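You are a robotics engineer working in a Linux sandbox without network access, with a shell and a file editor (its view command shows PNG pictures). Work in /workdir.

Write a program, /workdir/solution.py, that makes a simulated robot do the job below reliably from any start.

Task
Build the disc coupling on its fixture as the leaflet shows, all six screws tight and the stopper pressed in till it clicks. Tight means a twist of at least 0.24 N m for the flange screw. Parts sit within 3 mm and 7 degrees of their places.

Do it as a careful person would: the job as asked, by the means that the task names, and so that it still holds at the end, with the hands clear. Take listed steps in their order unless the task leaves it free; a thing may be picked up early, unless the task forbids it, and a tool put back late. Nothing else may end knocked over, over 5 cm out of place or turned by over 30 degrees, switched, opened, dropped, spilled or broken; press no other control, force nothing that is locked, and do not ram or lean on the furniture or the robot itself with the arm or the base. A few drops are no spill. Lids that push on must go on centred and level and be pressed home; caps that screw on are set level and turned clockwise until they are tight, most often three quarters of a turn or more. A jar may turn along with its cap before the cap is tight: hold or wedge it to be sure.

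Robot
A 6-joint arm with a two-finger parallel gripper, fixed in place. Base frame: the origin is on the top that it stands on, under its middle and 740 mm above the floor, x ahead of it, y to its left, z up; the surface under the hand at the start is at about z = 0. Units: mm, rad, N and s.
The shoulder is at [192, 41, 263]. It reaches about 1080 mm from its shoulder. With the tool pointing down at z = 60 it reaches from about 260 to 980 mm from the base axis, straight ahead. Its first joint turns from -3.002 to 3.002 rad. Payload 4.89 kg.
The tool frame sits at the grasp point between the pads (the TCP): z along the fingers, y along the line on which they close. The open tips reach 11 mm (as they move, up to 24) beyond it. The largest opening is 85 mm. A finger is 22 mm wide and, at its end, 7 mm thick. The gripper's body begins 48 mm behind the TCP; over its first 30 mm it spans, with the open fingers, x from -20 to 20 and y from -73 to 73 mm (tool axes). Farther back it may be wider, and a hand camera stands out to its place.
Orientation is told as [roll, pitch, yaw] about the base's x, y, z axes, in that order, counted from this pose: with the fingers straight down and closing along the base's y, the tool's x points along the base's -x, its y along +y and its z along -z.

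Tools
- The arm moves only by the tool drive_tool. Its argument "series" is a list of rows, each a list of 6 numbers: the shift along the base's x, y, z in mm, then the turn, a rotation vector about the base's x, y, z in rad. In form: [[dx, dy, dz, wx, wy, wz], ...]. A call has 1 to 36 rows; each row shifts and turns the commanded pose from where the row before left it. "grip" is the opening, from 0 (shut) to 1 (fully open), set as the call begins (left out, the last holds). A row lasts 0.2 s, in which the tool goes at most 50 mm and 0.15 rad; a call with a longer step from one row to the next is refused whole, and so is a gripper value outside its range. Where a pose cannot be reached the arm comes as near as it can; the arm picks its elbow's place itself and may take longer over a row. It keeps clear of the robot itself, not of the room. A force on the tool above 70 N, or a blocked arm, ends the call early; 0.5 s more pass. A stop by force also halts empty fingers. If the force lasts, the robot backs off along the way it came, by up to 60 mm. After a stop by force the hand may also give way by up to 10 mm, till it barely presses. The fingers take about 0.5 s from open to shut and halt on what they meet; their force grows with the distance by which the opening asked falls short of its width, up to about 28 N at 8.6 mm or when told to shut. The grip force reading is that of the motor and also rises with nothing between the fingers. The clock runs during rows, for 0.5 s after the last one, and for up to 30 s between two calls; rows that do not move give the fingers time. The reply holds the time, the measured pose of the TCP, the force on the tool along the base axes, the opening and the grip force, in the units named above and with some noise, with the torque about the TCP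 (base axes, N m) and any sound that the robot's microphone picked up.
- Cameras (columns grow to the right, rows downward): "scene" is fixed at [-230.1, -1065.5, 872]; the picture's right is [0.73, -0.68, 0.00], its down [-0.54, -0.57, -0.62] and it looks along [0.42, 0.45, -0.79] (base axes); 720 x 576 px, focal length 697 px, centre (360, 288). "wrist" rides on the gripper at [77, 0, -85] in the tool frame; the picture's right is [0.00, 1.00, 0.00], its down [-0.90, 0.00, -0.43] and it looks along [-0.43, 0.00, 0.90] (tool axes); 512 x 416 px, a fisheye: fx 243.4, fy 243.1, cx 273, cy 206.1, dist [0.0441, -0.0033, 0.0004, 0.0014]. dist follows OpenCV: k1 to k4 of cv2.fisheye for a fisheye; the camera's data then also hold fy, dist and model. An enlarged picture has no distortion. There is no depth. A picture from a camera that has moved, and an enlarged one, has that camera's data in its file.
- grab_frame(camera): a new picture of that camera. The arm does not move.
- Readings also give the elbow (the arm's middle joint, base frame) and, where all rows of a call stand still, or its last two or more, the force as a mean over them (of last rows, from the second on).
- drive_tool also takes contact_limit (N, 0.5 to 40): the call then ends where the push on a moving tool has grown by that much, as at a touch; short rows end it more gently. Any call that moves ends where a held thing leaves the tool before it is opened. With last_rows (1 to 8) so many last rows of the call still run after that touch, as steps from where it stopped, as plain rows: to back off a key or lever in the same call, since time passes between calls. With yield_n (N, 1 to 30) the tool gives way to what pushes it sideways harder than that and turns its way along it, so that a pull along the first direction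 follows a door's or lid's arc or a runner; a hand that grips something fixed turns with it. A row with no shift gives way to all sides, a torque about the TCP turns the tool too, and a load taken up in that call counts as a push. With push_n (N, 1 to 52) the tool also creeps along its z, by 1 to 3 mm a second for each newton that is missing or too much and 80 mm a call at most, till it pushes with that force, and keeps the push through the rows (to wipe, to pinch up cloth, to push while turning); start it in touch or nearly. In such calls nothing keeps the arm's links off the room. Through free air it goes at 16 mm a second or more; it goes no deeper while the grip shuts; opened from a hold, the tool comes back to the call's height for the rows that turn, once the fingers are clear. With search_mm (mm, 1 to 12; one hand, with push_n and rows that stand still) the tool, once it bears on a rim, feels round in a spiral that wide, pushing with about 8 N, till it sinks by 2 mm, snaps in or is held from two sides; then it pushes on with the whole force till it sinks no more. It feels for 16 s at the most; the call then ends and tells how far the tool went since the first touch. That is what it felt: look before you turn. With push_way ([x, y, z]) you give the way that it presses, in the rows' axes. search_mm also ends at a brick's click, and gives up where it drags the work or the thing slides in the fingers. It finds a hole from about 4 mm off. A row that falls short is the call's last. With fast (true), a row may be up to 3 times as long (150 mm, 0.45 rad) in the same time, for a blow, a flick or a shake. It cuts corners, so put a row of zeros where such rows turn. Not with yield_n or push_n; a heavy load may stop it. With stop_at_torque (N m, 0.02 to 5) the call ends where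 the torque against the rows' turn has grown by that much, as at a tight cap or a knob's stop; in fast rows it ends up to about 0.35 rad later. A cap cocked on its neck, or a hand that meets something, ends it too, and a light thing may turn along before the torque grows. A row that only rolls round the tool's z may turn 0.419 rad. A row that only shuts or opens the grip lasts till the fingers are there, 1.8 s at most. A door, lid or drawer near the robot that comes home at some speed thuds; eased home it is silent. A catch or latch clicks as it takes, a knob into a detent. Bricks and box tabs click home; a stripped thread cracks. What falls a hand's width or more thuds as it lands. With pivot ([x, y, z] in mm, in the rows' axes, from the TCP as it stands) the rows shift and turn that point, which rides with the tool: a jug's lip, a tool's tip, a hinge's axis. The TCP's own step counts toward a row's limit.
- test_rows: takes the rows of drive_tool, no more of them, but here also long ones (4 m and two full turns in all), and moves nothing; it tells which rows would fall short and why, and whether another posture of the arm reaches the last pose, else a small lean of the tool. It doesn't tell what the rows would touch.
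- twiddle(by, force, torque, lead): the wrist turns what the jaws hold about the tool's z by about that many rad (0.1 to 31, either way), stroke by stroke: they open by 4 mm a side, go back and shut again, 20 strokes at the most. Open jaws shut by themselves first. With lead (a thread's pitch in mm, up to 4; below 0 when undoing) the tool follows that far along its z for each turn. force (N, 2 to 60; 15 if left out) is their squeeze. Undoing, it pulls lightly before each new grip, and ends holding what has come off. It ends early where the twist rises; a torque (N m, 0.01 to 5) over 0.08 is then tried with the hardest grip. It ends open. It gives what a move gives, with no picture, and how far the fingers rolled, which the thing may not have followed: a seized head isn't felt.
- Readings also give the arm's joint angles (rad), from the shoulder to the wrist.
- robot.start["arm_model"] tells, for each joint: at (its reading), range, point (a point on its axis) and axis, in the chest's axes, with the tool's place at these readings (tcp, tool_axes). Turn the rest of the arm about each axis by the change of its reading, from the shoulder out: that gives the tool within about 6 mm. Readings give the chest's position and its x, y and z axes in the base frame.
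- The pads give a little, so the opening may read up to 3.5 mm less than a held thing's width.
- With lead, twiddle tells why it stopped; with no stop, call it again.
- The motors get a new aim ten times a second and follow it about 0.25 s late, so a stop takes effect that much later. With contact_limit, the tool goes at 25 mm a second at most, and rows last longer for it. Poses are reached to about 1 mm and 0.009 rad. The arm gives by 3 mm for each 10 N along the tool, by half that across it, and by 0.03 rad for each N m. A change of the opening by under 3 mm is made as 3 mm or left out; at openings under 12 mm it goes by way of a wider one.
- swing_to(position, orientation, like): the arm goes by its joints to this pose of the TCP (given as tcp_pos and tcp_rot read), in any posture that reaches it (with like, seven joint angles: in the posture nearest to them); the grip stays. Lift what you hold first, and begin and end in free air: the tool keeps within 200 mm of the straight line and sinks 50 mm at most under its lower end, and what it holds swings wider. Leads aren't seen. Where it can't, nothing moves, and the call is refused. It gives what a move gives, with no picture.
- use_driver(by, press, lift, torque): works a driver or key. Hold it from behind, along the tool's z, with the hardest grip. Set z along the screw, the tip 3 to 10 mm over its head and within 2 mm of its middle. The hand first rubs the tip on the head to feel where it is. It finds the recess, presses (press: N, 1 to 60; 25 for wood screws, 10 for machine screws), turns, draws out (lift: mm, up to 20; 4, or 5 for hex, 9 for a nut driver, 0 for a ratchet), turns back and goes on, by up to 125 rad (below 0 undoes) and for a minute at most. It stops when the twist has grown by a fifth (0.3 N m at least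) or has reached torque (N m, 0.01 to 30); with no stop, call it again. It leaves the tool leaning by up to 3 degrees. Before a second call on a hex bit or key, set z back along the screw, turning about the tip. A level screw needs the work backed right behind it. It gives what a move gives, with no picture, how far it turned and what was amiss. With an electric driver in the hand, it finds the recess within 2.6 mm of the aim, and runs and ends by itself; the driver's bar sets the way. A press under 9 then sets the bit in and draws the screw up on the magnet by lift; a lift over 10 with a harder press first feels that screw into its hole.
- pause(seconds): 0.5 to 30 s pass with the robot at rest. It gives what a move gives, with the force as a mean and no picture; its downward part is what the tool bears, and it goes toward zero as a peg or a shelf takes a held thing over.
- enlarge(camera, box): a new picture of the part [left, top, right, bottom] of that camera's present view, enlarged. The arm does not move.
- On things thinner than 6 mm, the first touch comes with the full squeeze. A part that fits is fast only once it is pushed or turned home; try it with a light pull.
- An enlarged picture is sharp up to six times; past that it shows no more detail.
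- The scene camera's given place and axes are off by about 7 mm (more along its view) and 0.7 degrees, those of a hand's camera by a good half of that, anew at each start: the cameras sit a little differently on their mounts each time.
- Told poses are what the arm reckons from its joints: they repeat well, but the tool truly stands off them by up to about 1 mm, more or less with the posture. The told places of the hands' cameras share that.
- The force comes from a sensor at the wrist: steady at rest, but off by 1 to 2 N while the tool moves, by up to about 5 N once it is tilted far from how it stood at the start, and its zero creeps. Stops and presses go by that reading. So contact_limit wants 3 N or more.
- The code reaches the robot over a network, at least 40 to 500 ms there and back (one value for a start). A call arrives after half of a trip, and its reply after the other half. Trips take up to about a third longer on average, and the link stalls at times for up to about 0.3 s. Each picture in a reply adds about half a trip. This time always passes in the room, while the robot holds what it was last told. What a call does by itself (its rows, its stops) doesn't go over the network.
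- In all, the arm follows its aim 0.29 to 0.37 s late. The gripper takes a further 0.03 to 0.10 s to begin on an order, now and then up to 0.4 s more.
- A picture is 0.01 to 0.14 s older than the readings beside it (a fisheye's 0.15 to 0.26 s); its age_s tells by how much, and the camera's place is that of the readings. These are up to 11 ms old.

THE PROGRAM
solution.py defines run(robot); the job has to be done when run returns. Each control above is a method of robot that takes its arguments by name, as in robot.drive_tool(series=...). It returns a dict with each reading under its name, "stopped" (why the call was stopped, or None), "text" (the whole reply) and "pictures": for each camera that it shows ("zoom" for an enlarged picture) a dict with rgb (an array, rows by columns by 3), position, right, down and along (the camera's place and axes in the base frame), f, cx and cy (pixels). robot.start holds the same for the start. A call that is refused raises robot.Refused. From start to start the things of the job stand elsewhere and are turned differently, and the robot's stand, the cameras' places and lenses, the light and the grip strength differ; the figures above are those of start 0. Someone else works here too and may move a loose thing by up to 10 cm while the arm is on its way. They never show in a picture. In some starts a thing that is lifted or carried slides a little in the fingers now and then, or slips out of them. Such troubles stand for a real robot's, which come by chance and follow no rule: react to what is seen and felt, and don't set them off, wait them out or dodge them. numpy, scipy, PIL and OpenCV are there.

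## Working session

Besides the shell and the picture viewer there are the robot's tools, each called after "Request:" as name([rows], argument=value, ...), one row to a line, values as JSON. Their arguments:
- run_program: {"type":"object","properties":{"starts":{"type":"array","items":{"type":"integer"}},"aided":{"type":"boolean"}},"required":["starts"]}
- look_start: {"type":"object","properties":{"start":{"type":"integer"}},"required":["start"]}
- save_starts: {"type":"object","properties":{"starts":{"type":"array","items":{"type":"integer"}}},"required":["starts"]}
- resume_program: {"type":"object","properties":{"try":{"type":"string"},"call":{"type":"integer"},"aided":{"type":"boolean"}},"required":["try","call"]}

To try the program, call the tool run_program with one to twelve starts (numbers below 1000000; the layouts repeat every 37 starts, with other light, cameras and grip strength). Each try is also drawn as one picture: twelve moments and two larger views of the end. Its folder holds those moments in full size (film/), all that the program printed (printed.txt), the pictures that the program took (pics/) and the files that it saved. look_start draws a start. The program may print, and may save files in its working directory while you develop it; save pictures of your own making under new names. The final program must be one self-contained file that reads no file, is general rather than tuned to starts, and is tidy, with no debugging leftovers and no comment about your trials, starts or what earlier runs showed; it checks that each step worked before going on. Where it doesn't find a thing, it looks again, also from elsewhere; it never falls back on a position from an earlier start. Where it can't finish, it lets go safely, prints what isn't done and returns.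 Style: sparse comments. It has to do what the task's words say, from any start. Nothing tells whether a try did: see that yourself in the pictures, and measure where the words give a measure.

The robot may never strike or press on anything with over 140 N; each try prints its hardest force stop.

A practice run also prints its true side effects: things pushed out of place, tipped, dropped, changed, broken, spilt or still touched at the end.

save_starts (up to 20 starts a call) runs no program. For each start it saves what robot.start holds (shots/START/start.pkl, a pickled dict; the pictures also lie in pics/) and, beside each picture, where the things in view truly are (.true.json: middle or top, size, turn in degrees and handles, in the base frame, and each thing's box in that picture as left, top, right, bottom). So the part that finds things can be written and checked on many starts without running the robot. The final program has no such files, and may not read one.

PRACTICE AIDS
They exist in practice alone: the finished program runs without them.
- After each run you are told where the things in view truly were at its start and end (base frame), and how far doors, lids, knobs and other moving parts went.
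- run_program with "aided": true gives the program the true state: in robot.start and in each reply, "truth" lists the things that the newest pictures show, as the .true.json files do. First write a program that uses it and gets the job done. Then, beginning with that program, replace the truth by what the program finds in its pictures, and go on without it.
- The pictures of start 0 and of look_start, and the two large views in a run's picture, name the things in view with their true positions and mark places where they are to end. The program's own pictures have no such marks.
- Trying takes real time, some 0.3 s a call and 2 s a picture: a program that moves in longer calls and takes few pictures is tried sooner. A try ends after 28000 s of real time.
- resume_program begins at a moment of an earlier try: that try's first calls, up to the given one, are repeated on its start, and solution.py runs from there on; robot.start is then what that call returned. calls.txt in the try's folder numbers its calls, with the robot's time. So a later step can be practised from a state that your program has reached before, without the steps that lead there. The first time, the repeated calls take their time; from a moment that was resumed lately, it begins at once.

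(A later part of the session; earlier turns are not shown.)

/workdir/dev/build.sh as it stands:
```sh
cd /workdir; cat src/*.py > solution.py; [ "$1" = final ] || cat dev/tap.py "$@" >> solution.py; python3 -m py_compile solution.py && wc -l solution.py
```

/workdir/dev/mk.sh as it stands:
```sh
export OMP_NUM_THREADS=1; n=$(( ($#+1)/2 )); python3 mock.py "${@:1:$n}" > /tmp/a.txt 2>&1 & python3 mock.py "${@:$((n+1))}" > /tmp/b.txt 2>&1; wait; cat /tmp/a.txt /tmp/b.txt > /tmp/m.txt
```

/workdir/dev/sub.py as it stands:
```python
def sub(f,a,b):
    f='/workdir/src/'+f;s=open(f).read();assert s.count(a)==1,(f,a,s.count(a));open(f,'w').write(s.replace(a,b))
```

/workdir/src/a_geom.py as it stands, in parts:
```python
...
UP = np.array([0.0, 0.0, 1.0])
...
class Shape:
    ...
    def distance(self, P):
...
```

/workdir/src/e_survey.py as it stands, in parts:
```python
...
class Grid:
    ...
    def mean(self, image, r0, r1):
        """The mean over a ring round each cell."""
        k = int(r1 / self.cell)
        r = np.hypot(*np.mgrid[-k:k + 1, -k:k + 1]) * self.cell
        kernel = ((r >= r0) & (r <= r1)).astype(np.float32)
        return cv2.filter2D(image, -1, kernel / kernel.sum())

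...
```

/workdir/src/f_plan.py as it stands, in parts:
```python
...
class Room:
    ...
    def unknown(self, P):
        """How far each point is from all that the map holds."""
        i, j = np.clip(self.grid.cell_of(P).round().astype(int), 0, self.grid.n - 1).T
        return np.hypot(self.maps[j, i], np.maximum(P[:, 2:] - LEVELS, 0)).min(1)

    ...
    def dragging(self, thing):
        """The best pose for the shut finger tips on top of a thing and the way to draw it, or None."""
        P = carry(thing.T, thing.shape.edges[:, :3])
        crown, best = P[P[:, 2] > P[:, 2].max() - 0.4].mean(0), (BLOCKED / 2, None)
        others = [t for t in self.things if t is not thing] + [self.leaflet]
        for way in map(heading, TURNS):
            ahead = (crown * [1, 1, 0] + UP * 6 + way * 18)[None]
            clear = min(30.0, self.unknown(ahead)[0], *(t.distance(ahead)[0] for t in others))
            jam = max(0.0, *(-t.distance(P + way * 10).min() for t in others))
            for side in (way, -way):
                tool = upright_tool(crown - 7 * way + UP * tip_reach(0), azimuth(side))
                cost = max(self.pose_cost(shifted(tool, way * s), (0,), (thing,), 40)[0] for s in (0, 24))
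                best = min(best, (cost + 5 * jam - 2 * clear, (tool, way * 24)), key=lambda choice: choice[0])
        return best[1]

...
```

```bash
cd /workdir/dev && python3 - <<'E'
from sub import sub
sub('f_plan.py','''            ahead = (crown * [1, 1, 0] + UP * 6 + way * 18)[None]
            clear = min(30.0, self.unknown(ahead)[0], *(t.distance(ahead)[0] for t in others))
''','''            ahead = crown * [1, 1, 0] + UP * 6 + way * np.array([[18], [45], [70]])
            clear = np.min([self.unknown(ahead), *(t.distance(ahead) for t in others)], axis=0).clip(None, 40).mean()
''')
E
cd /workdir && bash dev/build.sh && cd dev && cat lib.py | head -20 && bash mk.sh 7 13; grep -E "DRAG|DONE|TROUBLE|START" /tmp/m.txt
```

```text
2279 solution.py
import sys,glob;sys.path.insert(0,'/workdir/dev')
from ld import *
exec(''.join(open(f).read() for f in sorted(glob.glob('/workdir/src/*.py'))))
np.set_printoptions(precision=3,suppress=True,linewidth=170)
CAL=np.array([-1.0805,-0.1731,5.0831,0.0046,0,-0.0053]);M0=MOUNT@frame(CAL[:3],turn(CAL[3:]))
def overlay(v,shapes,T,blockers=(),gain=1.0,scale=1,im=None,col=(0,0,255)):
    if im is None:
        im=np.clip(255*(v.rgb[...,::-1]/255.)**(1/gain),0,255).astype(np.uint8)
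        im=cv2.resize(im,None,fx=scale,fy=scale,interpolation=cv2.INTER_CUBIC)
    P,uv,n,w=traced(v,shapes,T,blockers)
    for u,k in zip(uv,w): cv2.circle(im,tuple(np.round(((u+.5)*scale-.5)*16).astype(int)),16,col if k>0.5 else (255,255,0),-1,cv2.LINE_AA,4)
    return im
def pp(T): return '%s yaw%.1f z%s'%(np.round(T[:3,3],2),np.degrees(yaw_of(T)),np.round(T[:3,2],3))
def tool(r): return frame(r['tcp_pos'],Rotation.from_euler('xyz',r['tcp_rot']).as_matrix()@DOWN)
import json,time
def truth(s): return json.load(open(f'/workdir/shots/{s%37}/pics/000_scene.true.json'))['things']
def hitpoint(s):
    p=pickle.load(open(f'/workdir/shots/{s}/start.pkl','rb'))['pictures']['scene'];return p['position']-np.array(p['along'])*p['position'][2]/p['along'][2]
NAMES={'thick lobed hub':'thick hub','thin lobed hub':'thin hub','flex disc':'disc','spacer bush':'bush','flange screw':'screw','bore stopper':'stopper'}
def why(room,tool,widths,skip,rise=46):
START 7
  DRAG screw [-48.73  84.65   8.69] yaw5.3 z[0.974 0.086 0.21 ] along 0.77
DONE 7 robot 550 s cpu 128
START 13
  DRAG screw [-41.69 120.88   8.68] yaw58.1 z[0.516 0.831 0.21 ] along 0.96
  DRAG screw [-35.49 137.11   8.69] yaw63.9 z[0.428 0.879 0.21 ] along 0.44
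DONE 13 robot 487 s cpu 116
```

Request:
run_program(starts=[0,7,13,23,27,29], aided=true)

```text
start 0: the program ran to its end; ended at 1416 s after 692 calls; force stops 0; side effects: none; picture: runs/021_start0/film.png
truly, at the start (base frame, mm): thick lobed hub middle [115.0, -493.0, 16.0], turned -115.0 degrees; flex disc middle [394.0, -613.0, 6.0], turned -89.0 degrees; thin lobed hub middle [322.0, -387.0, 16.0], turned 75.0 degrees; spacer bush middle [248.0, -815.0, 8.0], turned -18.0 degrees; spacer bush middle [128.0, -809.0, 8.0], turned -124.0 degrees; spacer bush middle [245.0, -536.0, 8.0], turned -100.0 degrees; spacer bush middle [272.0, -750.0, 8.0], turned -147.0 degrees; spacer bush middle [427.0, -951.0, 8.0], turned -162.0 degrees; spacer bush middle [159.0, -764.0, 8.0], turned 65.0 degrees; flange screw middle [432.0, -712.0, 7.0], turned 110.0 degrees; flange screw middle [211.0, -816.0, 7.0], turned -21.0 degrees; flange screw middle [314.0, -615.0, 11.0], turned -62.0 degrees; flange screw middle [153.0, -682.0, 7.0], turned 123.0 degrees; flange screw middle [287.0, -951.0, 7.0], turned -26.0 degrees; flange screw middle [212.0, -745.0, 7.0], turned -116.0 degrees; bore stopper middle [89.0, -865.0, 9.0], turned -16.0 degrees
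truly, at the end (base frame, mm): thick lobed hub middle [261.0, -650.0, 36.0], turned -92.0 degrees; flex disc middle [260.0, -651.0, 42.0], turned -92.0 degrees; thin lobed hub middle [259.0, -651.0, 74.0], turned 87.0 degrees; spacer bush middle [278.0, -622.0, 53.0], turned 39.0 degrees; spacer bush middle [241.0, -681.0, 39.0], turned 18.0 degrees; flange screw middle [242.0, -680.0, 38.0], turned 63.0 degrees; flange screw middle [276.0, -682.0, 60.0], turned -66.0 degrees; flange screw middle [225.0, -649.0, 60.0], turned 174.0 degrees; flange screw middle [243.0, -620.0, 38.0], turned 148.0 degrees; flange screw middle [287.0, -951.0, 7.0], turned -26.0 degrees; flange screw middle [295.0, -651.0, 38.0], turned 29.0 degrees; bore stopper middle [89.0, -865.0, 9.0], turned -16.0 degrees; red hex key middle [337.0, -804.0, 60.0], turned -90.0 degrees; key block middle [340.0, -940.0, 21.0], turned -90.0 degrees; screw block middle [362.0, -804.0, 12.0], turned -90.0 degrees
fitting a screw: the hand cannot get at the screw
fitting a screw: the hand cannot get at the screw
fitting a screw: the hand cannot get at the screw
fitting a screw: the hand cannot get at the screw
fitting a screw: the hand cannot get at the screw
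fitting a screw: the hand cannot get at the screw
fitting a screw: the hand cannot get at the screw
fitting a screw: the hand cannot get at the screw
fitting a screw: the hand cannot get at the screw
fitting a screw: the hand cannot get at the screw
fitting a screw: the hand cannot get at the screw
fitting a screw: the hand cannot get at the screw
Not done: fitting a screw failed
Not done: 1 x stopper not fitted
Not done: 1 x screw not fitted
Not done: 3 screws not tight
calls 692, robot 1416 s, real 1908 s

start 7: the program ran to its end; ended at 1302 s after 780 calls; force stops 0; side effects: none; picture: runs/021_start7/film.png
truly, at the start (base frame, mm): thick lobed hub middle [416.0, -292.0, 16.0], turned -152.0 degrees; flex disc middle [760.0, -267.0, 6.0], turned -50.0 degrees; thin lobed hub middle [608.0, -114.0, 16.0], turned 148.0 degrees; spacer bush middle [754.0, -529.0, 8.0], turned -10.0 degrees; spacer bush middle [806.0, -555.0, 8.0], turned 111.0 degrees; spacer bush middle [595.0, -345.0, 8.0], turned -47.0 degrees; spacer bush middle [655.0, -458.0, 8.0], turned 103.0 degrees; spacer bush middle [802.0, -722.0, 8.0], turned 93.0 degrees; spacer bush middle [703.0, -716.0, 8.0], turned 38.0 degrees; flange screw middle [822.0, -334.0, 7.0], turned -36.0 degrees; flange screw middle [779.0, -400.0, 7.0], turned -32.0 degrees; flange screw middle [962.0, -401.0, 7.0], turned -36.0 degrees; flange screw middle [572.0, -265.0, 7.0], turned 21.0 degrees; flange screw middle [546.0, -467.0, 7.0], turned -69.0 degrees; flange screw middle [910.0, -355.0, 7.0], turned 60.0 degrees; bore stopper middle [637.0, -619.0, 9.0], turned -164.0 degrees
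truly, at the end (base frame, mm): thick lobed hub middle [679.0, -383.0, 36.0], turned -166.0 degrees; flex disc middle [679.0, -383.0, 42.0], turned -47.0 degrees; thin lobed hub middle [678.0, -383.0, 74.0], turned 134.0 degrees; spacer bush middle [645.0, -372.0, 39.0], turned 3.0 degrees; spacer bush middle [713.0, -393.0, 53.0], turned -134.0 degrees; spacer bush middle [654.0, -407.0, 53.0], turned 164.0 degrees; flange screw middle [687.0, -416.0, 38.0], turned -107.0 degrees; flange screw middle [784.0, -412.0, 13.0], turned -47.0 degrees; flange screw middle [704.0, -358.0, 38.0], turned 8.0 degrees; flange screw middle [671.0, -349.0, 60.0], turned 101.0 degrees; flange screw middle [645.0, -372.0, 38.0], turned 126.0 degrees; flange screw middle [653.0, -407.0, 60.0], turned -171.0 degrees; bore stopper middle [637.0, -619.0, 9.0], turned -164.0 degrees; red hex key middle [814.0, -422.0, 60.0], turned -90.0 degrees; screw block middle [864.0, -436.0, 12.0], turned -36.0 degrees; leaflet middle [930.0, -191.0, 133.0], turned -45.0 degrees
fitting a bush: the bush slipped from the fingers
fitting a screw: the hand cannot get at the screw
fitting a screw: the hand cannot get at the screw
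fitting a screw: the hand cannot get at the screw
fitting a screw: the hand cannot get at the screw
fitting a screw: the hand cannot get at the screw
fitting a screw: the hand cannot get at the screw
fitting a screw: the hand cannot get at the screw
fitting a screw: the hand cannot get at the screw
fitting a screw: the hand cannot get at the screw
fitting a screw: the hand cannot get at the screw
fitting a screw: the hand cannot get at the screw
fitting a screw: the hand cannot get at the screw
Not done: fitting a screw failed
Not done: 1 x stopper not fitted
Not done: 1 x screw not fitted
Not done: 3 screws not tight
calls 780, robot 1302 s, real 1753 s

start 13: the program ran to its end; ended at 1763 s after 866 calls; force stops 0; side effects: none; picture: runs/021_start13/film.png
truly, at the start (base frame, mm): thick lobed hub middle [100.0, -400.0, 16.0], turned -41.0 degrees; flex disc middle [364.0, -556.0, 6.0], turned -152.0 degrees; thin lobed hub middle [332.0, -386.0, 16.0], turned 26.0 degrees; spacer bush middle [430.0, -816.0, 8.0], turned 11.0 degrees; spacer bush middle [117.0, -839.0, 8.0], turned -146.0 degrees; spacer bush middle [441.0, -725.0, 8.0], turned -37.0 degrees; spacer bush middle [199.0, -440.0, 8.0], turned 24.0 degrees; spacer bush middle [157.0, -726.0, 8.0], turned -124.0 degrees; spacer bush middle [206.0, -646.0, 8.0], turned 121.0 degrees; flange screw middle [160.0, -521.0, 7.0], turned -158.0 degrees; flange screw middle [137.0, -654.0, 7.0], turned -138.0 degrees; flange screw middle [239.0, -727.0, 7.0], turned -28.0 degrees; flange screw middle [239.0, -473.0, 11.0], turned 98.0 degrees; flange screw middle [155.0, -599.0, 7.0], turned -101.0 degrees; flange screw middle [307.0, -662.0, 7.0], turned 15.0 degrees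; bore stopper middle [233.0, -777.0, 9.0], turned 89.0 degrees
truly, at the end (base frame, mm): thick lobed hub middle [260.0, -550.0, 36.0], turned 29.0 degrees; flex disc middle [260.0, -550.0, 42.0], turned -92.0 degrees; thin lobed hub middle [260.0, -550.0, 74.0], turned -32.0 degrees; spacer bush middle [278.0, -521.0, 53.0], turned 35.0 degrees; spacer bush middle [243.0, -519.0, 39.0], turned -171.0 degrees; spacer bush middle [224.0, -549.0, 53.0], turned 28.0 degrees; flange screw middle [279.0, -521.0, 56.0], turned 5.0 degrees; flange screw middle [242.0, -580.0, 38.0], turned -92.0 degrees; flange screw middle [243.0, -520.0, 38.0], turned 102.0 degrees; flange screw middle [225.0, -549.0, 56.0], turned 164.0 degrees; flange screw middle [295.0, -551.0, 38.0], turned -167.0 degrees; flange screw middle [276.0, -581.0, 56.0], turned -12.0 degrees; bore stopper middle [260.0, -550.0, 91.0], turned 91.0 degrees; screw block middle [365.0, -720.0, 12.0], turned -88.0 degrees; leaflet middle [581.0, -577.0, 133.0], turned -91.0 degrees; key block middle [364.0, -838.0, 21.0], turned -88.0 degrees
fitting a screw: the fingers missed the screw
fitting a screw: the fingers missed the screw
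fitting a screw: the fingers missed the screw
Not done: pressing the stopper in failed
calls 866, robot 1762 s, real 2828 s

start 23: the program ran to its end; ended at 1415 s after 778 calls; force stops 0; side effects: none; picture: runs/021_start23/film.png
truly, at the start (base frame, mm): thick lobed hub middle [91.0, -385.0, 16.0], turned -147.0 degrees; flex disc middle [354.0, -553.0, 7.0], turned 91.0 degrees; thin lobed hub middle [401.0, -306.0, 16.0], turned 32.0 degrees; spacer bush middle [186.0, -794.0, 8.0], turned -101.0 degrees; spacer bush middle [119.0, -539.0, 8.0], turned -87.0 degrees; spacer bush middle [114.0, -668.0, 8.0], turned -60.0 degrees; spacer bush middle [262.0, -428.0, 8.0], turned -95.0 degrees; spacer bush middle [195.0, -617.0, 8.0], turned -17.0 degrees; spacer bush middle [138.0, -499.0, 8.0], turned 81.0 degrees; flange screw middle [244.0, -659.0, 7.0], turned 166.0 degrees; flange screw middle [436.0, -617.0, 7.0], turned 16.0 degrees; flange screw middle [388.0, -822.0, 7.0], turned 135.0 degrees; flange screw middle [218.0, -469.0, 7.0], turned 99.0 degrees; flange screw middle [233.0, -928.0, 7.0], turned -82.0 degrees; flange screw middle [173.0, -552.0, 7.0], turned 111.0 degrees; bore stopper middle [49.0, -639.0, 9.0], turned -56.0 degrees
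truly, at the end (base frame, mm): thick lobed hub middle [261.0, -550.0, 36.0], turned -92.0 degrees; flex disc middle [260.0, -551.0, 42.0], turned 28.0 degrees; thin lobed hub middle [261.0, -551.0, 74.0], turned -33.0 degrees; spacer bush middle [244.0, -520.0, 39.0], turned -106.0 degrees; spacer bush middle [279.0, -522.0, 53.0], turned -21.0 degrees; flange screw middle [295.0, -551.0, 38.0], turned -17.0 degrees; flange screw middle [279.0, -521.0, 56.0], turned 39.0 degrees; flange screw middle [277.0, -582.0, 56.0], turned -65.0 degrees; flange screw middle [225.0, -550.0, 56.0], turned 30.0 degrees; flange screw middle [244.0, -520.0, 38.0], turned 82.0 degrees; flange screw middle [242.0, -580.0, 38.0], turned 80.0 degrees; bore stopper middle [261.0, -552.0, 91.0], turned -43.0 degrees; screw block middle [362.0, -705.0, 12.0], turned -90.0 degrees; leaflet middle [562.0, -610.0, 133.0], turned -91.0 degrees; red hex key middle [321.0, -853.0, 60.0], turned -112.0 degrees; key block middle [320.0, -853.0, 21.0], turned -112.0 degrees
Not done: pressing the stopper in failed
calls 778, robot 1414 s, real 2689 s

start 27: the program ran to its end; ended at 1744 s after 993 calls; force stops 0; side effects: none; picture: runs/021_start27/film.png
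truly, at the start (base frame, mm): thick lobed hub middle [231.0, -468.0, 16.0], turned -84.0 degrees; flex disc middle [397.0, -470.0, 6.0], turned 141.0 degrees; thin lobed hub middle [139.0, -720.0, 16.0], turned -100.0 degrees; spacer bush middle [61.0, -832.0, 8.0], turned -71.0 degrees; spacer bush middle [450.0, -649.0, 8.0], turned -177.0 degrees; spacer bush middle [162.0, -839.0, 8.0], turned -116.0 degrees; spacer bush middle [229.0, -880.0, 8.0], turned -20.0 degrees; spacer bush middle [35.0, -547.0, 8.0], turned 88.0 degrees; spacer bush middle [65.0, -911.0, 8.0], turned -162.0 degrees; flange screw middle [83.0, -621.0, 7.0], turned -126.0 degrees; flange screw middle [154.0, -610.0, 7.0], turned -167.0 degrees; flange screw middle [298.0, -780.0, 7.0], turned -57.0 degrees; flange screw middle [398.0, -649.0, 7.0], turned 1.0 degrees; flange screw middle [367.0, -703.0, 7.0], turned -54.0 degrees; flange screw middle [249.0, -786.0, 7.0], turned -10.0 degrees; bore stopper middle [325.0, -962.0, 9.0], turned 139.0 degrees
truly, at the end (base frame, mm): thick lobed hub middle [261.0, -650.0, 36.0], turned -92.0 degrees; flex disc middle [261.0, -650.0, 42.0], turned 148.0 degrees; thin lobed hub middle [262.0, -650.0, 74.0], turned -33.0 degrees; flange screw middle [242.0, -680.0, 38.0], turned -80.0 degrees; flange screw middle [277.0, -681.0, 56.0], turned -44.0 degrees; flange screw middle [296.0, -651.0, 38.0], turned 3.0 degrees; flange screw middle [280.0, -621.0, 56.0], turned 57.0 degrees; bore stopper middle [325.0, -962.0, 9.0], turned 139.0 degrees; red hex key middle [407.0, -750.0, 32.0], turned -63.0 degrees; screw block middle [363.0, -805.0, 12.0], turned -90.0 degrees; leaflet middle [579.0, -680.0, 133.0], turned -90.0 degrees;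 key block middle [446.0, -948.0, 21.0], turned -109.0 degrees
tightening a screw: the fingers missed the key
tightening a screw: there is no room for the fingers at the key
fitting a bush: the bush is not where it was
putting the key away: the holder is not where it was
Not done: there is no place to put the key down
Not done: 1 x stopper not fitted
calls 993, robot 1744 s, real 2992 s

start 29: the program ran to its end; ended at 1731 s after 828 calls; force stops 0; side effects: none; picture: runs/021_start29/film.png
truly, at the start (base frame, mm): thick lobed hub middle [352.0, 464.0, 16.0], turned 30.0 degrees; flex disc middle [150.0, 683.0, 6.0], turned -7.0 degrees; thin lobed hub middle [77.0, 398.0, 16.0], turned 170.0 degrees; spacer bush middle [126.0, 573.0, 8.0], turned -90.0 degrees; spacer bush middle [437.0, 621.0, 8.0], turned 64.0 degrees; spacer bush middle [440.0, 741.0, 8.0], turned -146.0 degrees; spacer bush middle [250.0, 871.0, 8.0], turned 110.0 degrees; spacer bush middle [354.0, 696.0, 8.0], turned -55.0 degrees; spacer bush middle [507.0, 678.0, 8.0], turned -93.0 degrees; flange screw middle [149.0, 540.0, 7.0], turned 86.0 degrees; flange screw middle [49.0, 643.0, 7.0], turned 31.0 degrees; flange screw middle [205.0, 838.0, 7.0], turned 119.0 degrees; flange screw middle [262.0, 555.0, 12.0], turned 1.0 degrees; flange screw middle [468.0, 782.0, 7.0], turned 119.0 degrees; flange screw middle [478.0, 571.0, 7.0], turned -127.0 degrees; bore stopper middle [498.0, 858.0, 9.0], turned -3.0 degrees
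truly, at the end (base frame, mm): thick lobed hub middle [240.0, 609.0, 36.0], turned 43.0 degrees; flex disc middle [241.0, 609.0, 42.0], turned 43.0 degrees; thin lobed hub middle [240.0, 609.0, 74.0], turned 102.0 degrees; spacer bush middle [264.0, 583.0, 53.0], turned 62.0 degrees; spacer bush middle [230.0, 575.0, 39.0], turned 93.0 degrees; flange screw middle [217.0, 634.0, 38.0], turned 119.0 degrees; flange screw middle [251.0, 643.0, 56.0], turned 47.0 degrees; flange screw middle [206.0, 601.0, 56.0], turned -98.0 degrees; flange screw middle [275.0, 617.0, 38.0], turned -1.0 degrees; flange screw middle [264.0, 583.0, 56.0], turned -86.0 degrees; flange screw middle [231.0, 575.0, 38.0], turned -101.0 degrees; bore stopper middle [240.0, 609.0, 91.0], turned 9.0 degrees; screw block middle [278.0, 789.0, 12.0], turned 45.0 degrees; red hex key middle [394.0, 889.0, 60.0], turned 39.0 degrees; leaflet middle [76.0, 890.0, 133.0], turned 47.0 degrees; key block middle [393.0, 886.0, 21.0], turned 26.0 degrees
fitting a bush: the bush is not where it was
The coupling is built.
calls 828, robot 1731 s, real 2877 s
```

```bash
cd /workdir/dev; for s in 29 23 13; do echo == $s; n=$(grep -n "> persist.*stopper" ../runs/021_start$s/log.txt | head -1 | cut -d: -f1); tail -n +$n ../runs/021_start$s/log.txt | grep -E "lower|press|refine|click" | grep -v " pic cpu" | sed -E 's/ g[0-9]+ cpu\S+ dt\S+//' | cut -c1-260; done
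```

```text
== 29
    refine(check_hold) stopper score 0.87 moved [ 0.26 -0.67  0.35] [-0.063, -0.007, -0.0] err[ 0.2 -0.3  0.2] tilt0
  > lower [453.  635.5   0. ] y0.0 z[0.0, 0.0, 1.0] 6 4
#800 t1677 fit>set_down>lower [series=4] [454.6, 628.4, 44.8] j6 2.05 F[-1.32, 1.31, 0.97] T[-0.33, -0.29, -0.01] w26.0 
#801 t1680 fit>set_down>lower [series=7 contact_limit=4] [454.8, 628.3, 36.1] j6 2.05 F[-1.8, 1.2, 2.1] T[-0.25, -0.32, -0.03] w26.0 stopped in row 7: the force on the tool changed by as much as was asked; the commanded pose now lies on the row's line, as far 
  < lower 1.27
    refine(check_hold) stopper score 0.84 moved [ 0.21 -0.8  -0.54] [-0.021, -0.004, -0.0] err[ 0.4 -0.7 -0.7] tilt0
    refine(check_hold) stopper score 0.81 moved [0.04 0.29 0.12] [-0.011, 0.016, -0.0] err[ 0.5 -0.5  0.2] tilt1
    refine(refit) thin hub score 0.88 moved [ 0.69 -0.36  0.16] [0.0, -0.0, -0.038] err[ 1.5 -0.3  0.1] tilt0
  > lower [240.5 608.7  82.1] y12.5 z[-0.0, 0.001, 1.0] 8.00
#815 t1703 fit>insert>lower [series=3] [240.1, 608.5, 128.0] j6 2.15 F[-0.04, 0.32, 0.1] T[-0.05, -0.12, 0.05] w26.0 
#816 t1706 fit>insert>lower [series=8 contact_limit=6] [239.9, 608.3, 117.3] j6 2.15 F[-0.3, -0.4, 2.3] T[-0.08, -0.08, 0.03] w26.0 stopped in row 8: the force on the tool changed by as much as was asked; the commanded pose now lies on the row's line, as far a
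  < lower 1.25
    refine(refit) thin hub score 0.91 moved [ 0.5  -0.22  0.01] [0.0, 0.0, -0.041] err[ 1.3 -0.1 -0.1] tilt0
    refine(refit) stopper score 0.87 moved [-0.07  0.17  0.05] [-0.006, -0.012, 0.0] err[0.1 0.1 0.4] tilt0
  > persist  pressing the stopper in 3
  > press <stopper [240.3 608.9  83.4] y12.3 z[-0.0, 0.001, 1.0]> [240.32 608.87  81.94]
#821 t1712 press>go [series=3 grip=0.00] [240.2, 609.2, 139.4] j6 2.15 F[-0.04, 0.09, 0.32] T[0.02, -0.03, 0.06] w0.0 
#822 t1716 press [series=13 contact_limit=4] [240.2, 609.6, 124.7] j6 2.15 F[-0.2, 0.5, 1.6] T[-0.06, -0.09, 0.04] w0.0 stopped in row 13: the force on the tool changed by as much as was asked; the commanded pose now lies on the row's line, as far along as the
#823 t1720 press [series=12 push_n=20] [240.5, 609.5, 123.4] j6 2.15 F[-2.08, -4.37, 17.68] T[-0.15, 0.03, 0.03] w0.0 heard: snap
#824 t1723 press [series=12 push_n=34] [240.5, 609.6, 123.3] j6 2.15 F[-4.13, -8.21, 32.55] T[-0.32, 0.06, 0.02] w0.0 
#825 t1726 press [series=12 push_n=48] [240.5, 609.6, 123.2] j6 2.15 F[-5.79, -10.11, 46.66] T[-0.32, 0.04, 0.02] w0.0 
#826 t1729 press>rise [series=8] [240.3, 608.5, 157.5] j6 2.15 F[-0.3, -0.2, 0.1] T[0.01, -0.08, 0.02] w0.0 
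    refine(refit) stopper score 0.85 moved [0.19 0.14 0.19] [0.001, -0.001, 0.0] err[0.5 0.  0.1] tilt0
  < press True
== 23
    refine(check_hold) stopper score 0.82 moved [-0.09 -0.45 -0.76] [0.004, 0.017, -0.0] err[-0.  -0.4 -0.4] tilt0
    refine(check_hold) stopper score 0.76 moved [ 0.31  0.21 -0.06] [0.001, 0.002, -0.0] err[ 0.3  0.2 -0.2] tilt1
    refine(refit) thin hub score 0.82 moved [ 0.04 -0.4   0.07] [0.0, 0.0, -0.007] err[-0.1 -0.3 -0.1] tilt0
  > lower [ 260.9 -551.3   81.9] y12.6 z[0.0, 0.002, 1.0] 8.00
#751 t1357 fit>insert>lower [series=3] [260.8, -551.1, 127.4] j6 0.67 F[-1.7, -1.15, -0.45] T[0.18, -0.28, -0.04] w25.5 
#752 t1360 fit>insert>lower [series=8 contact_limit=6] [260.6, -551.2, 116.1] j6 0.67 F[-1.4, 0.1, 4.7] T[0.09, -0.15, -0.03] w25.5 
  < lower 0.93
    refine(refit) thin hub score 0.89 moved [-0.1  -0.65  0.01] [0.0, -0.0, -0.008] err[-0.3 -0.6 -0.2] tilt0
    refine(refit) stopper score 0.86 moved [0.53 0.34 1.03] [0.008, -0.003, 0.0] err[ 0.2 -0.3  0.8] tilt0
  > persist  pressing the stopper in 3
  > press <stopper [ 260.7 -551.6   82.8] y12.6 z[0.0, 0.002, 1.0]> [ 260.73 -551.57   81.8 ]
#757 t1365 press>go [series=3 grip=0.00] [260.7, -551.4, 139.1] j6 0.68 F[-1.58, -1.15, -0.65] T[0.16, -0.21, -0.05] w0.0 
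#758 t1368 press [series=13 contact_limit=4] [260.6, -551.8, 125.0] j6 0.68 F[-1.6, -1.0, 0.2] T[0.11, -0.23, -0.03] w0.0 stopped in row 13: the force on the tool changed by as much as was asked; the commanded pose now lies on the row's line, as far along as t
#759 t1371 press [series=12 push_n=20] [260.6, -552.0, 123.5] j6 0.68 F[-2.4, 5.05, 18.12] T[0.21, -0.19, -0.04] w0.0 heard: snap
#760 t1374 press [series=12 push_n=34] [260.7, -552.1, 123.4] j6 0.68 F[-3.23, 9.76, 33.09] T[0.35, -0.16, -0.05] w0.0 
#761 t1378 press [series=12 push_n=48] [260.7, -552.2, 123.3] j6 0.68 F[-3.97, 13.76, 47.01] T[0.46, -0.16, -0.05] w0.0 
#762 t1380 press>rise [series=8] [260.6, -551.8, 158.0] j6 0.68 F[-1.5, -1.1, -1.3] T[0.16, -0.21, -0.05] w0.0 
    refine(refit) stopper score 0.82 moved [0.26 0.13 1.03] [-0.004, 0.005, 0.0] err[ 0.  -0.4  0.8] tilt0
  < press False
  > press <stopper [ 260.7 -551.6   81.8] y0.0 z[0.0, 0.0, 1.0]> [ 260.73 -551.57   81.8 ]
#764 t1381 press>go [series=3 grip=0.00] [260.4, -551.0, 139.6] j6 0.68 F[-1.74, -1.3, -0.47] T[0.15, -0.24, -0.04] w0.0 
#765 t1385 press [series=13 contact_limit=4] [260.8, -551.4, 123.4] j6 0.68 F[-1.6, -1.6, 0.3] T[0.2, -0.2, -0.04] w0.0 stopped in row 13: the force on the tool changed by as much as was asked; the commanded pose now lies on the row's line, as far along as the
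#766 t1388 press [series=12 push_n=20] [260.9, -551.5, 123.2] j6 0.68 F[-2.68, 4.08, 18.5] T[0.38, -0.21, -0.03] w0.0 
#767 t1391 press [series=12 push_n=34] [260.9, -551.5, 123.1] j6 0.68 F[-3.46, 8.34, 32.82] T[0.51, -0.2, -0.04] w0.0 
#768 t1394 press [series=12 push_n=48] [260.9, -551.7, 123.0] j6 0.68 F[-4.2, 12.46, 46.86] T[0.62, -0.18, -0.03] w0.0 
#769 t1396 press>rise [series=8] [260.8, -551.7, 157.7] j6 0.68 F[-1.9, -0.8, -1.1] T[0.11, -0.26, -0.05] w0.0 
    refine(refit) stopper score 0.85 moved [ 0.21 -0.05  0.94] [0.003, 0.003, -0.0] err[-0.   0.4  0.7] tilt0
  < press False
  > press <stopper [ 260.7 -551.6   81.8] y0.0 z[0.0, 0.0, 1.0]> [ 260.73 -551.57   81.8 ]
#771 t1398 press>go [series=3 grip=0.00] [260.7, -551.9, 140.3] j6 0.68 F[-1.5, -0.55, -0.25] T[0.07, -0.25, -0.04] w0.0 
#772 t1401 press [series=13 contact_limit=4] [260.7, -551.7, 123.5] j6 0.68 F[-1.7, -1.0, 0.0] T[0.12, -0.25, -0.02] w0.0 stopped in row 13: the force on the tool changed by as much as was asked; the commanded pose now lies on the row's line, as far along as t
#773 t1404 press [series=12 push_n=20] [260.8, -551.8, 123.3] j6 0.68 F[-2.76, 4.68, 18.46] T[0.3, -0.24, -0.02] w0.0 
#774 t1408 press [series=12 push_n=34] [260.8, -551.8, 123.2] j6 0.68 F[-3.55, 8.94, 32.71] T[0.42, -0.22, -0.02] w0.0 
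#775 t1411 press [series=12 push_n=48] [260.8, -552.0, 123.1] j6 0.68 F[-4.34, 13.08, 46.93] T[0.53, -0.22, -0.02] w0.0 
#776 t1413 press>rise [series=8] [260.6, -552.1, 158.0] j6 0.68 F[-1.5, -0.6, -0.8] T[0.06, -0.21, -0.05] w0.0 
    refine(refit) stopper score 0.86 moved [ 0.39 -0.18  0.97] [0.005, 0.005, -0.0] err[0.2 0.2 0.8] tilt0
  < press False
  < persist !! pressing the stopper in failed
== 13
    refine(check_hold) stopper score 0.80 moved [-0.01 -1.17 -1.02] [-0.012, -0.003, 0.0] err[-0.1 -0.3 -1.1] tilt0
    refine(check_hold) stopper score 0.80 moved [-0.04  0.86  0.17] [0.004, -0.001, -0.0] err[ 0.   0.1 -0.2] tilt1
    refine(refit) thin hub score 0.62 moved [ 0.36 -0.2   0.01] [0.0, 0.0, 0.003] err[-0.7  0.2 -0.2] tilt0
  > lower [ 259.3 -548.8   81.8] y1.6 z[-0.0, -0.0, 1.0] 8.00
#839 t1699 fit>insert>lower [series=3] [259.0, -548.1, 127.4] j6 0.09 F[-0.28, -0.43, -0.29] T[0.06, -0.03, -0.01] w26.0 
#840 t1701 fit>insert>lower [series=8 contact_limit=6] [259.2, -548.9, 116.9] j6 0.09 F[-0.6, -0.3, 0.9] T[0.0, -0.1, 0.0] w26.0 stopped in row 8: the force on the tool changed by as much as was asked; the commanded pose now lies on the row's line, as far alon
  < lower 1.32
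    refine(refit) thin hub score 0.83 moved [ 0.34 -0.51  0.02] [-0.0, 0.0, -0.054] err[-0.7 -0.1 -0.2] tilt0
    refine(refit) stopper score 0.91 moved [-0.08  0.63  1.2 ] [0.008, 0.002, 0.0] err[0.2 0.4 1.3] tilt0
  > persist  pressing the stopper in 3
  > press <stopper [ 259.3 -549.1   83.1] y-1.7 z[-0.0, 0.0, 1.0]> [ 259.28 -549.12   81.77]
#845 t1708 press>go [series=3 grip=0.00] [259.1, -549.0, 139.7] j6 0.09 F[-0.48, -0.77, -0.12] T[0.03, -0.1, 0.01] w0.0 
#846 t1711 press [series=13 contact_limit=4] [259.2, -549.4, 124.9] j6 0.09 F[-0.4, -0.3, 0.7] T[0.02, -0.08, 0.0] w0.0 stopped in row 13: the force on the tool changed by as much as was asked; the commanded pose now lies on the row's line, as far along as the
#847 t1715 press [series=12 push_n=20] [259.5, -549.5, 123.7] j6 0.09 F[-1.16, 5.3, 18.27] T[0.1, -0.07, 0.0] w0.0 heard: snap
#848 t1718 press [series=12 push_n=34] [259.5, -549.6, 123.6] j6 0.09 F[-2.02, 9.68, 33.05] T[0.27, -0.07, 0.0] w0.0 
#849 t1721 press [series=12 push_n=48] [259.5, -549.8, 123.5] j6 0.09 F[-2.65, 13.53, 46.91] T[0.37, -0.02, -0.01] w0.0 
#850 t1724 press>rise [series=8] [259.2, -549.1, 158.4] j6 0.09 F[-0.4, -0.1, -0.8] T[0.0, -0.06, -0.05] w0.0 
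    refine(refit) stopper score 0.88 moved [0.09 0.24 1.39] [0.002, 0.003, 0.0] err[-0.6  1.1  1.2] tilt0
  < press False
  > press <stopper [ 259.3 -549.1   81.8] y0.0 z[0.0, 0.0, 1.0]> [ 259.28 -549.12   81.77]
#852 t1726 press>go [series=3 grip=0.00] [259.4, -549.1, 139.6] j6 0.09 F[-0.63, -0.25, -0.27] T[-0.01, -0.11, 0.0] w0.0 
#853 t1730 press [series=13 contact_limit=4] [259.3, -549.6, 123.9] j6 0.09 F[-0.5, -0.2, 0.8] T[0.0, -0.1, 0.0] w0.0 stopped in row 13: the force on the tool changed by as much as was asked; the commanded pose now lies on the row's line, as far along as the t
#854 t1733 press [series=12 push_n=20] [259.3, -549.7, 123.7] j6 0.09 F[-1.45, 5.45, 18.78] T[0.2, -0.07, 0.0] w0.0 
#855 t1736 press [series=12 push_n=34] [259.4, -549.9, 123.6] j6 0.09 F[-2.02, 9.49, 33.21] T[0.28, -0.07, 0.0] w0.0 
#856 t1740 press [series=12 push_n=48] [259.4, -549.9, 123.4] j6 0.09 F[-1.92, 11.26, 46.57] T[0.37, -0.02, 0.01] w0.0 
#857 t1742 press>rise [series=8] [259.2, -549.3, 158.1] j6 0.09 F[-0.8, -0.1, -0.8] T[0.0, -0.14, -0.02] w0.0 
    refine(refit) stopper score 0.88 moved [0.13 0.03 1.46] [0.006, 0.003, 0.0] err[-0.6  0.9  1.2] tilt0
  < press False
  > press <stopper [ 259.3 -549.1   81.8] y0.0 z[0.0, 0.0, 1.0]> [ 259.28 -549.12   81.77]
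#859 t1744 press>go [series=3 grip=0.00] [259.4, -549.3, 139.5] j6 0.09 F[-0.39, -0.31, -0.34] T[0.0, -0.07, -0.01] w0.0 
#860 t1748 press [series=13 contact_limit=4] [259.2, -548.7, 123.8] j6 0.09 F[-0.5, -0.2, 0.4] T[0.02, -0.09, 0.0] w0.0 stopped in row 13: the force on the tool changed by as much as was asked; the commanded pose now lies on the row's line, as far along as the
#861 t1751 press [series=12 push_n=20] [259.2, -548.8, 123.6] j6 0.09 F[-1.61, 5.6, 18.66] T[0.2, -0.1, 0.0] w0.0 
#862 t1755 press [series=12 push_n=34] [259.2, -548.9, 123.5] j6 0.09 F[-2.35, 9.88, 32.98] T[0.28, -0.11, 0.0] w0.0 
#863 t1758 press [series=12 push_n=48] [259.3, -549.0, 123.4] j6 0.09 F[-3.13, 14.12, 47.0] T[0.42, -0.08, -0.01] w0.0 
#864 t1761 press>rise [series=8] [259.3, -548.8, 158.9] j6 0.09 F[-0.6, 0.1, -0.4] T[-0.03, -0.1, -0.04] w0.0 
    refine(refit) stopper score 0.89 moved [0.36 0.08 1.36] [0.004, 0.007, -0.0] err[-0.3  0.9  1.1] tilt0
  < press False
  < persist !! pressing the stopper in failed
```

View /workdir/runs/021_start23/film.png

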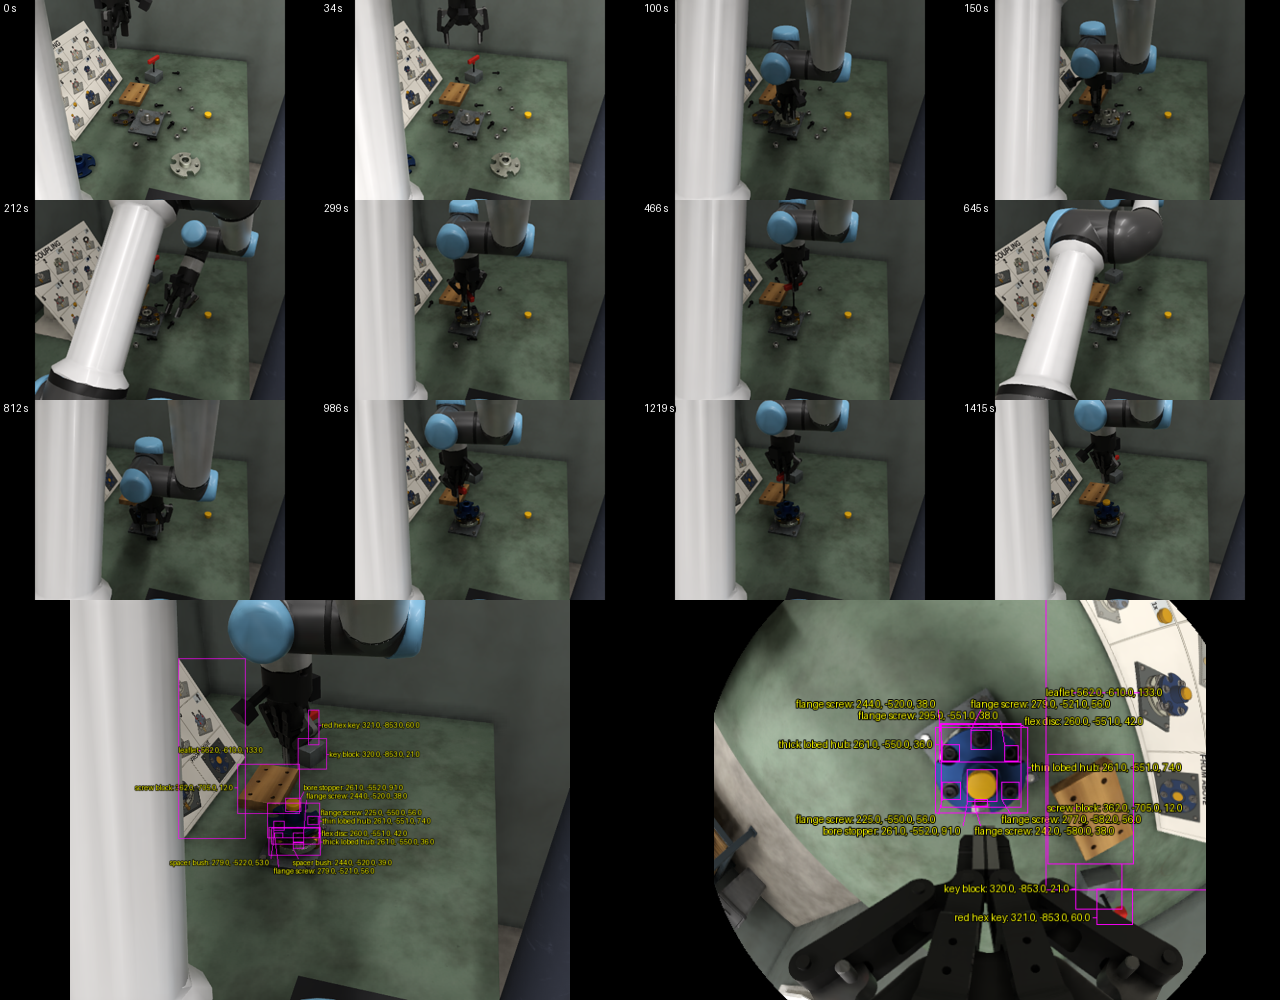

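```bash
cd /workdir/dev && cat ../runs/02*/log.txt | grep -o "heard: [a-z ,]*" | sort | uniq -c; cat rec.py; python3 sm.py 21:0 21:7 21:13 | cut -c1-420
```

```text
      3 heard: snap
from lib import *
from functools import lru_cache
def rdir(run): return '/workdir/runs/'+(run if 'start' in run else '%03d_start%s'%(int(run.split(':')[0]),run.split(':')[1]))
@lru_cache(None)
def rec(run): return pickle.load(open(rdir(run)+'/rec.pkl','rb'))
def view(run,n,mount=None):
    P=[r for r in rec(run) if r['what']=='pic'];k=[r['n'] for r in P].index(n);e=P[k]
    f=sorted(glob.glob(rdir(run)+'/pics/*_zoom.json'),key=lambda f:int(f.split('/')[-1][:-10]))[k]
    p=json.load(open(f));p['rgb']=cv2.imread(f[:-4]+'png')[...,::-1]
    v=View(p,e['mount'] if mount is None else mount,e['width']);v.truth=e.get('truth');v.n=n;return v
def fits(run,n=None,who=None,kind=None): return [r for r in rec(run) if r['what']=='fit' and n in (None,r['n']) and who in (None,r['who']) and kind in (None,r['kind'])]
def things(k): return [Thing(*t) for t in k]
def label(im,s):
    cv2.putText(im,s,(3,14),0,0.5,(0,0,0),3);cv2.putText(im,s,(3,14),0,0.5,(255,255,255),1);return im
def sheet(ims,out,cols=3,h=420):
    ims=[cv2.resize(i,(int(i.shape[1]*h/i.shape[0]),h),interpolation=cv2.INTER_AREA) for i in ims];rows=[np.hstack(ims[i:i+cols]) for i in range(0,len(ims),cols)];w=max(r.shape[1] for r in rows)
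    cv2.imwrite('/workdir/v/'+out+'.png',np.vstack([np.pad(r,((0,0),(0,w-r.shape[1]),(0,0))) for r in rows]))
if __name__=='__main__':
    ims=[];run=None;h=420;cols=3
    for a in sys.argv[1:]:
        if ':' in a: run=a;continue
        if a[0]=='h': h=int(a[1:]);continue
        if a[0]=='c': cols=int(a[1:]);continue
        n=int(a.rstrip('r'));v=view(run,n);im=overlay(v,model('bush'),frame([0,0,5000]),gain=1.2);s=''
        for f in ([] if a[-1]=='r' else fits(run,n)[-1:]):
            overlay(v,model(f['kind']),f['T'],things(f['others']),im=im,col=(0,255,0) if f['kind']=='key' else (0,0,255));s='%s %.2f'%(f['who'],f['score'])
        ims.append(label(im,'%s #%d %s'%(run,n,s)))
    sheet(ims,'o',cols,h)
21:0 
#0 looking over the table: t75 
#62 finding the key: t75 
#62 clearing the fixture: SET_ASIDE#62 LOOK_ABOUT#67 SET_ASIDE#74 LOOK_ABOUT#80 
#87 thick hub: lean0 f90 c80 c84 r96 L1.0 r89 r87 
#104 bush: lean0 f85 c82 c82 r84 L0.1 r84 r86 
#121 bush: lean0 f89 c79 c86 r87 L-0.3 r85 r83 
#138 bush: lean0 f75 c82 c80 r85 L0.1 r88 r83 
#155 disc: lean0 f84 c91 c92 r89 L0.3 r78 r86 r87 
#173 screw: lean52 f80 c76 c70 c69 c69 c69 r87 L-0.2 r75 r87 r67 
#191 screw: lean26 f61 c77 c75 r84 L0.7 r70 r85 r78 
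#209 screw: lean39 f80 c84 c76 r93 L0.0 r69 r90 r76 
#227 TIGHT: t612 
#309 TIGHT: t757 
#368 TIGHT: t939 
#446 putting the key away: t965 
#457 bush: lean10 f87 c84 c84 r86 L0.6 r89 r79 
#474 bush: lean10 f91 c79 c80 r86 L0.1 r84 r85 
#491 bush: lean29 f68 c79 c84 r87 L0.3 r76 r84 
#508 thin hub: lean0 f93 c95 c94 r91 L0.6 r73 r94 r95 
#526 screw: lean45 f57 c79 c84 r91 L-0.2 r83 r85 r70 
#544 screw: lean27 f75 c70 c64 c64 c64 SET_DOWN#551 L0.1 lean52 f83 c74 c52 c66 c72 c74 r91 L6.3 c66 c72 c70 c71 r90 L6.7 c68 c73 c74 c71 r89 L6.1 c67 c69 c68 c72 r90 L6.3 INSERT-no#591 SET_DOWN#591 L0.6 lean58 f76 c79 c66 c64 c63 c66 r93 L0.3 r79 r86 r72 
#614 screw: SET_ASIDE#614 !!#614 the hand cannot get at the screw LOOK_ABOUT#614 SET_ASIDE#621 !!#621 the hand cannot get at the screw LOOK_ABOUT#621 SET_ASIDE#628 !!#628 the hand cannot get at the screw LOOK_ABOUT#628 SET_ASIDE#635 !!#635 the hand cannot get at the screw LOOK_ABOUT#635 SET_ASIDE#642 !!#642 the hand cannot get at the screw LOOK_ABOUT#642 SET_ASIDE#649 !!#649 the hand cannot get at the screw LOOK_ABOU
21:7 
#0 looking over the table: t52 
#62 finding the key: t52 
#62 clearing the fixture: SET_ASIDE#62 LOOK_ABOUT#68 SET_ASIDE#75 LOOK_ABOUT#81 SET_ASIDE#88 LOOK_ABOUT#94 SET_ASIDE#101 
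#101 thick hub: lean0 f91 c88 c87 r95 L0.3 r93 r89 
#118 bush: lean0 f87 c88 c88 r89 L0.0 r89 r90 
#135 bush: lean0 f90 c85 SET_DOWN#142 L0.1 lean0 f93 c86 SET_DOWN#154 L0.2 lean0 f93 c85 c77 r93 L0.5 r93 r86 
#176 bush: lean0 f77 c85 c83 r86 L0.2 r91 r88 
#193 disc: lean0 f87 c92 c94 r90 L0.6 r80 r89 r89 
#211 screw: lean52 f90 c76 c68 c67 c71 c66 r89 L0.2 r85 r88 r72 
#229 screw: lean26 f69 c74 c76 r92 L-0.5 r60 r87 r84 
#247 screw: lean33 f69 c83 c75 r92 L-0.5 r75 r90 r80 
#265 TIGHT: t650 
#386 TIGHT: t772 
#443 TIGHT: t957 
#539 putting the key away: t983 
#556 bush: lean10 f82 c85 c84 r92 L0.7 r90 r81 
#573 bush: lean19 f62 c87 !!#581 the bush slipped from the fingers LOOK_ABOUT#581 lean10 f90 c82 c87 r90 L-0.0 r89 r75 
#605 bush: lean39 f63 c76 c61 c77 c70 c75 r47 INSERT-no#615 SET_DOWN#615 L-2.0 lean10 f80 c86 c86 r86 L1.1 r84 r85 
#637 thin hub: lean0 f90 c87 c87 r83 L0.4 r86 r89 r89 
#655 screw: lean26 f60 c70 c75 r92 L-0.1 r69 r89 r69 
#673 screw: SET_ASIDE#673 lean6 f70 SET_DOWN#679 L0.4 lean52 f78 c66 c65 c63 c65 c73 r90 L0.3 r80 r80 r72 
#702 screw: SET_ASIDE#702 !!#702 the hand cannot get at the screw LOOK_ABOUT#702 SET_ASIDE#709 !!#709 the hand cannot get at the screw LOOK_ABOUT#709 SET_ASIDE#716 !!#716 the hand cannot get at the screw LOOK_ABOUT#716 SET_ASIDE#723 !!#723 the hand cannot get at the screw LOOK_ABOUT#723 SET_ASIDE#730 !!#730 the hand cannot get at the screw LOOK_ABOUT#730 SET_ASIDE#737 !!#737 the hand cannot get at the screw LOOK_ABOU
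21:13 
#0 looking over the table: t64 
#62 finding the key: t64 
#62 clearing the fixture: SET_ASIDE#62 LOOK_ABOUT#68 
#75 thick hub: lean10 f87 c84 c83 r96 L1.0 r79 r74 
#92 bush: lean0 f91 c71 c65 c77 c76 c76 r77 L-0.0 r84 r77 
#109 bush: lean0 f91 c77 SET_DOWN#116 L0.0 lean0 f91 c74 SET_DOWN#128 L0.4 lean0 f90 c78 c66 c83 c83 c83 r91 L-0.0 r92 r86 
#150 bush: lean0 f89 c77 c75 r75 L0.3 r76 r78 
#167 disc: lean0 f84 c93 c92 r95 L0.2 r81 r88 r87 
#185 screw: lean45 f87 c71 c78 r89 L-0.1 r82 r86 r63 
#203 screw: lean26 f67 c78 c78 r85 L-0.1 r76 r86 r78 
#221 screw: lean52 f76 c68 c70 c69 c69 c72 r88 L0.3 r79 r85 r60 
#239 TIGHT: t558 
#303 TIGHT: t690 
#361 TIGHT: t820 
#418 putting the key away: t847 
#429 bush: lean10 f87 c88 c86 r88 L-0.0 r88 r78 
#446 bush: lean10 f83 c82 c76 r78 L1.3 r85 r81 
#463 bush: lean19 f79 c81 c71 r92 L-0.0 r92 r81 
#480 thin hub: lean0 f92 c91 c83 r92 L0.5 r82 r85 r82 
#498 screw: lean58 f54 !!#505 the fingers missed the screw LOOK_ABOUT#505 lean39 f54 !!#519 the fingers missed the screw LOOK_ABOUT#519 lean32 f46 !!#533 the fingers missed the screw LOOK_ABOUT#533 lean26 f80 c78 c82 r90 L-0.0 r81 r91 r87 
#558 screw: SET_ASIDE#558 lean0 f81 SET_DOWN#564 L0.0 lean52 f77 c72 c69 c72 c74 c60 r90 L0.1 r74 r75 r67 
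#587 screw: SET_ASIDE#587 LOOK_ABOUT#593 lean27 f59 c70 c61 c66 c67 c71 r83 L4.3 c65 c64 c62 c66 r85 L-0.1 r61 r60 r76 
#625 TIGHT: t1362 
#691 TIGHT: t1501 
#750 TIGHT: t1641 
#810 putting the key away: t1677 
#827 stopper: lean0 f87 c80 c80 r62 L1.3 r83 r91 
#844 pressing the stopper in: r88 r88 r89 !!#865 pressing the stopper in failed
```

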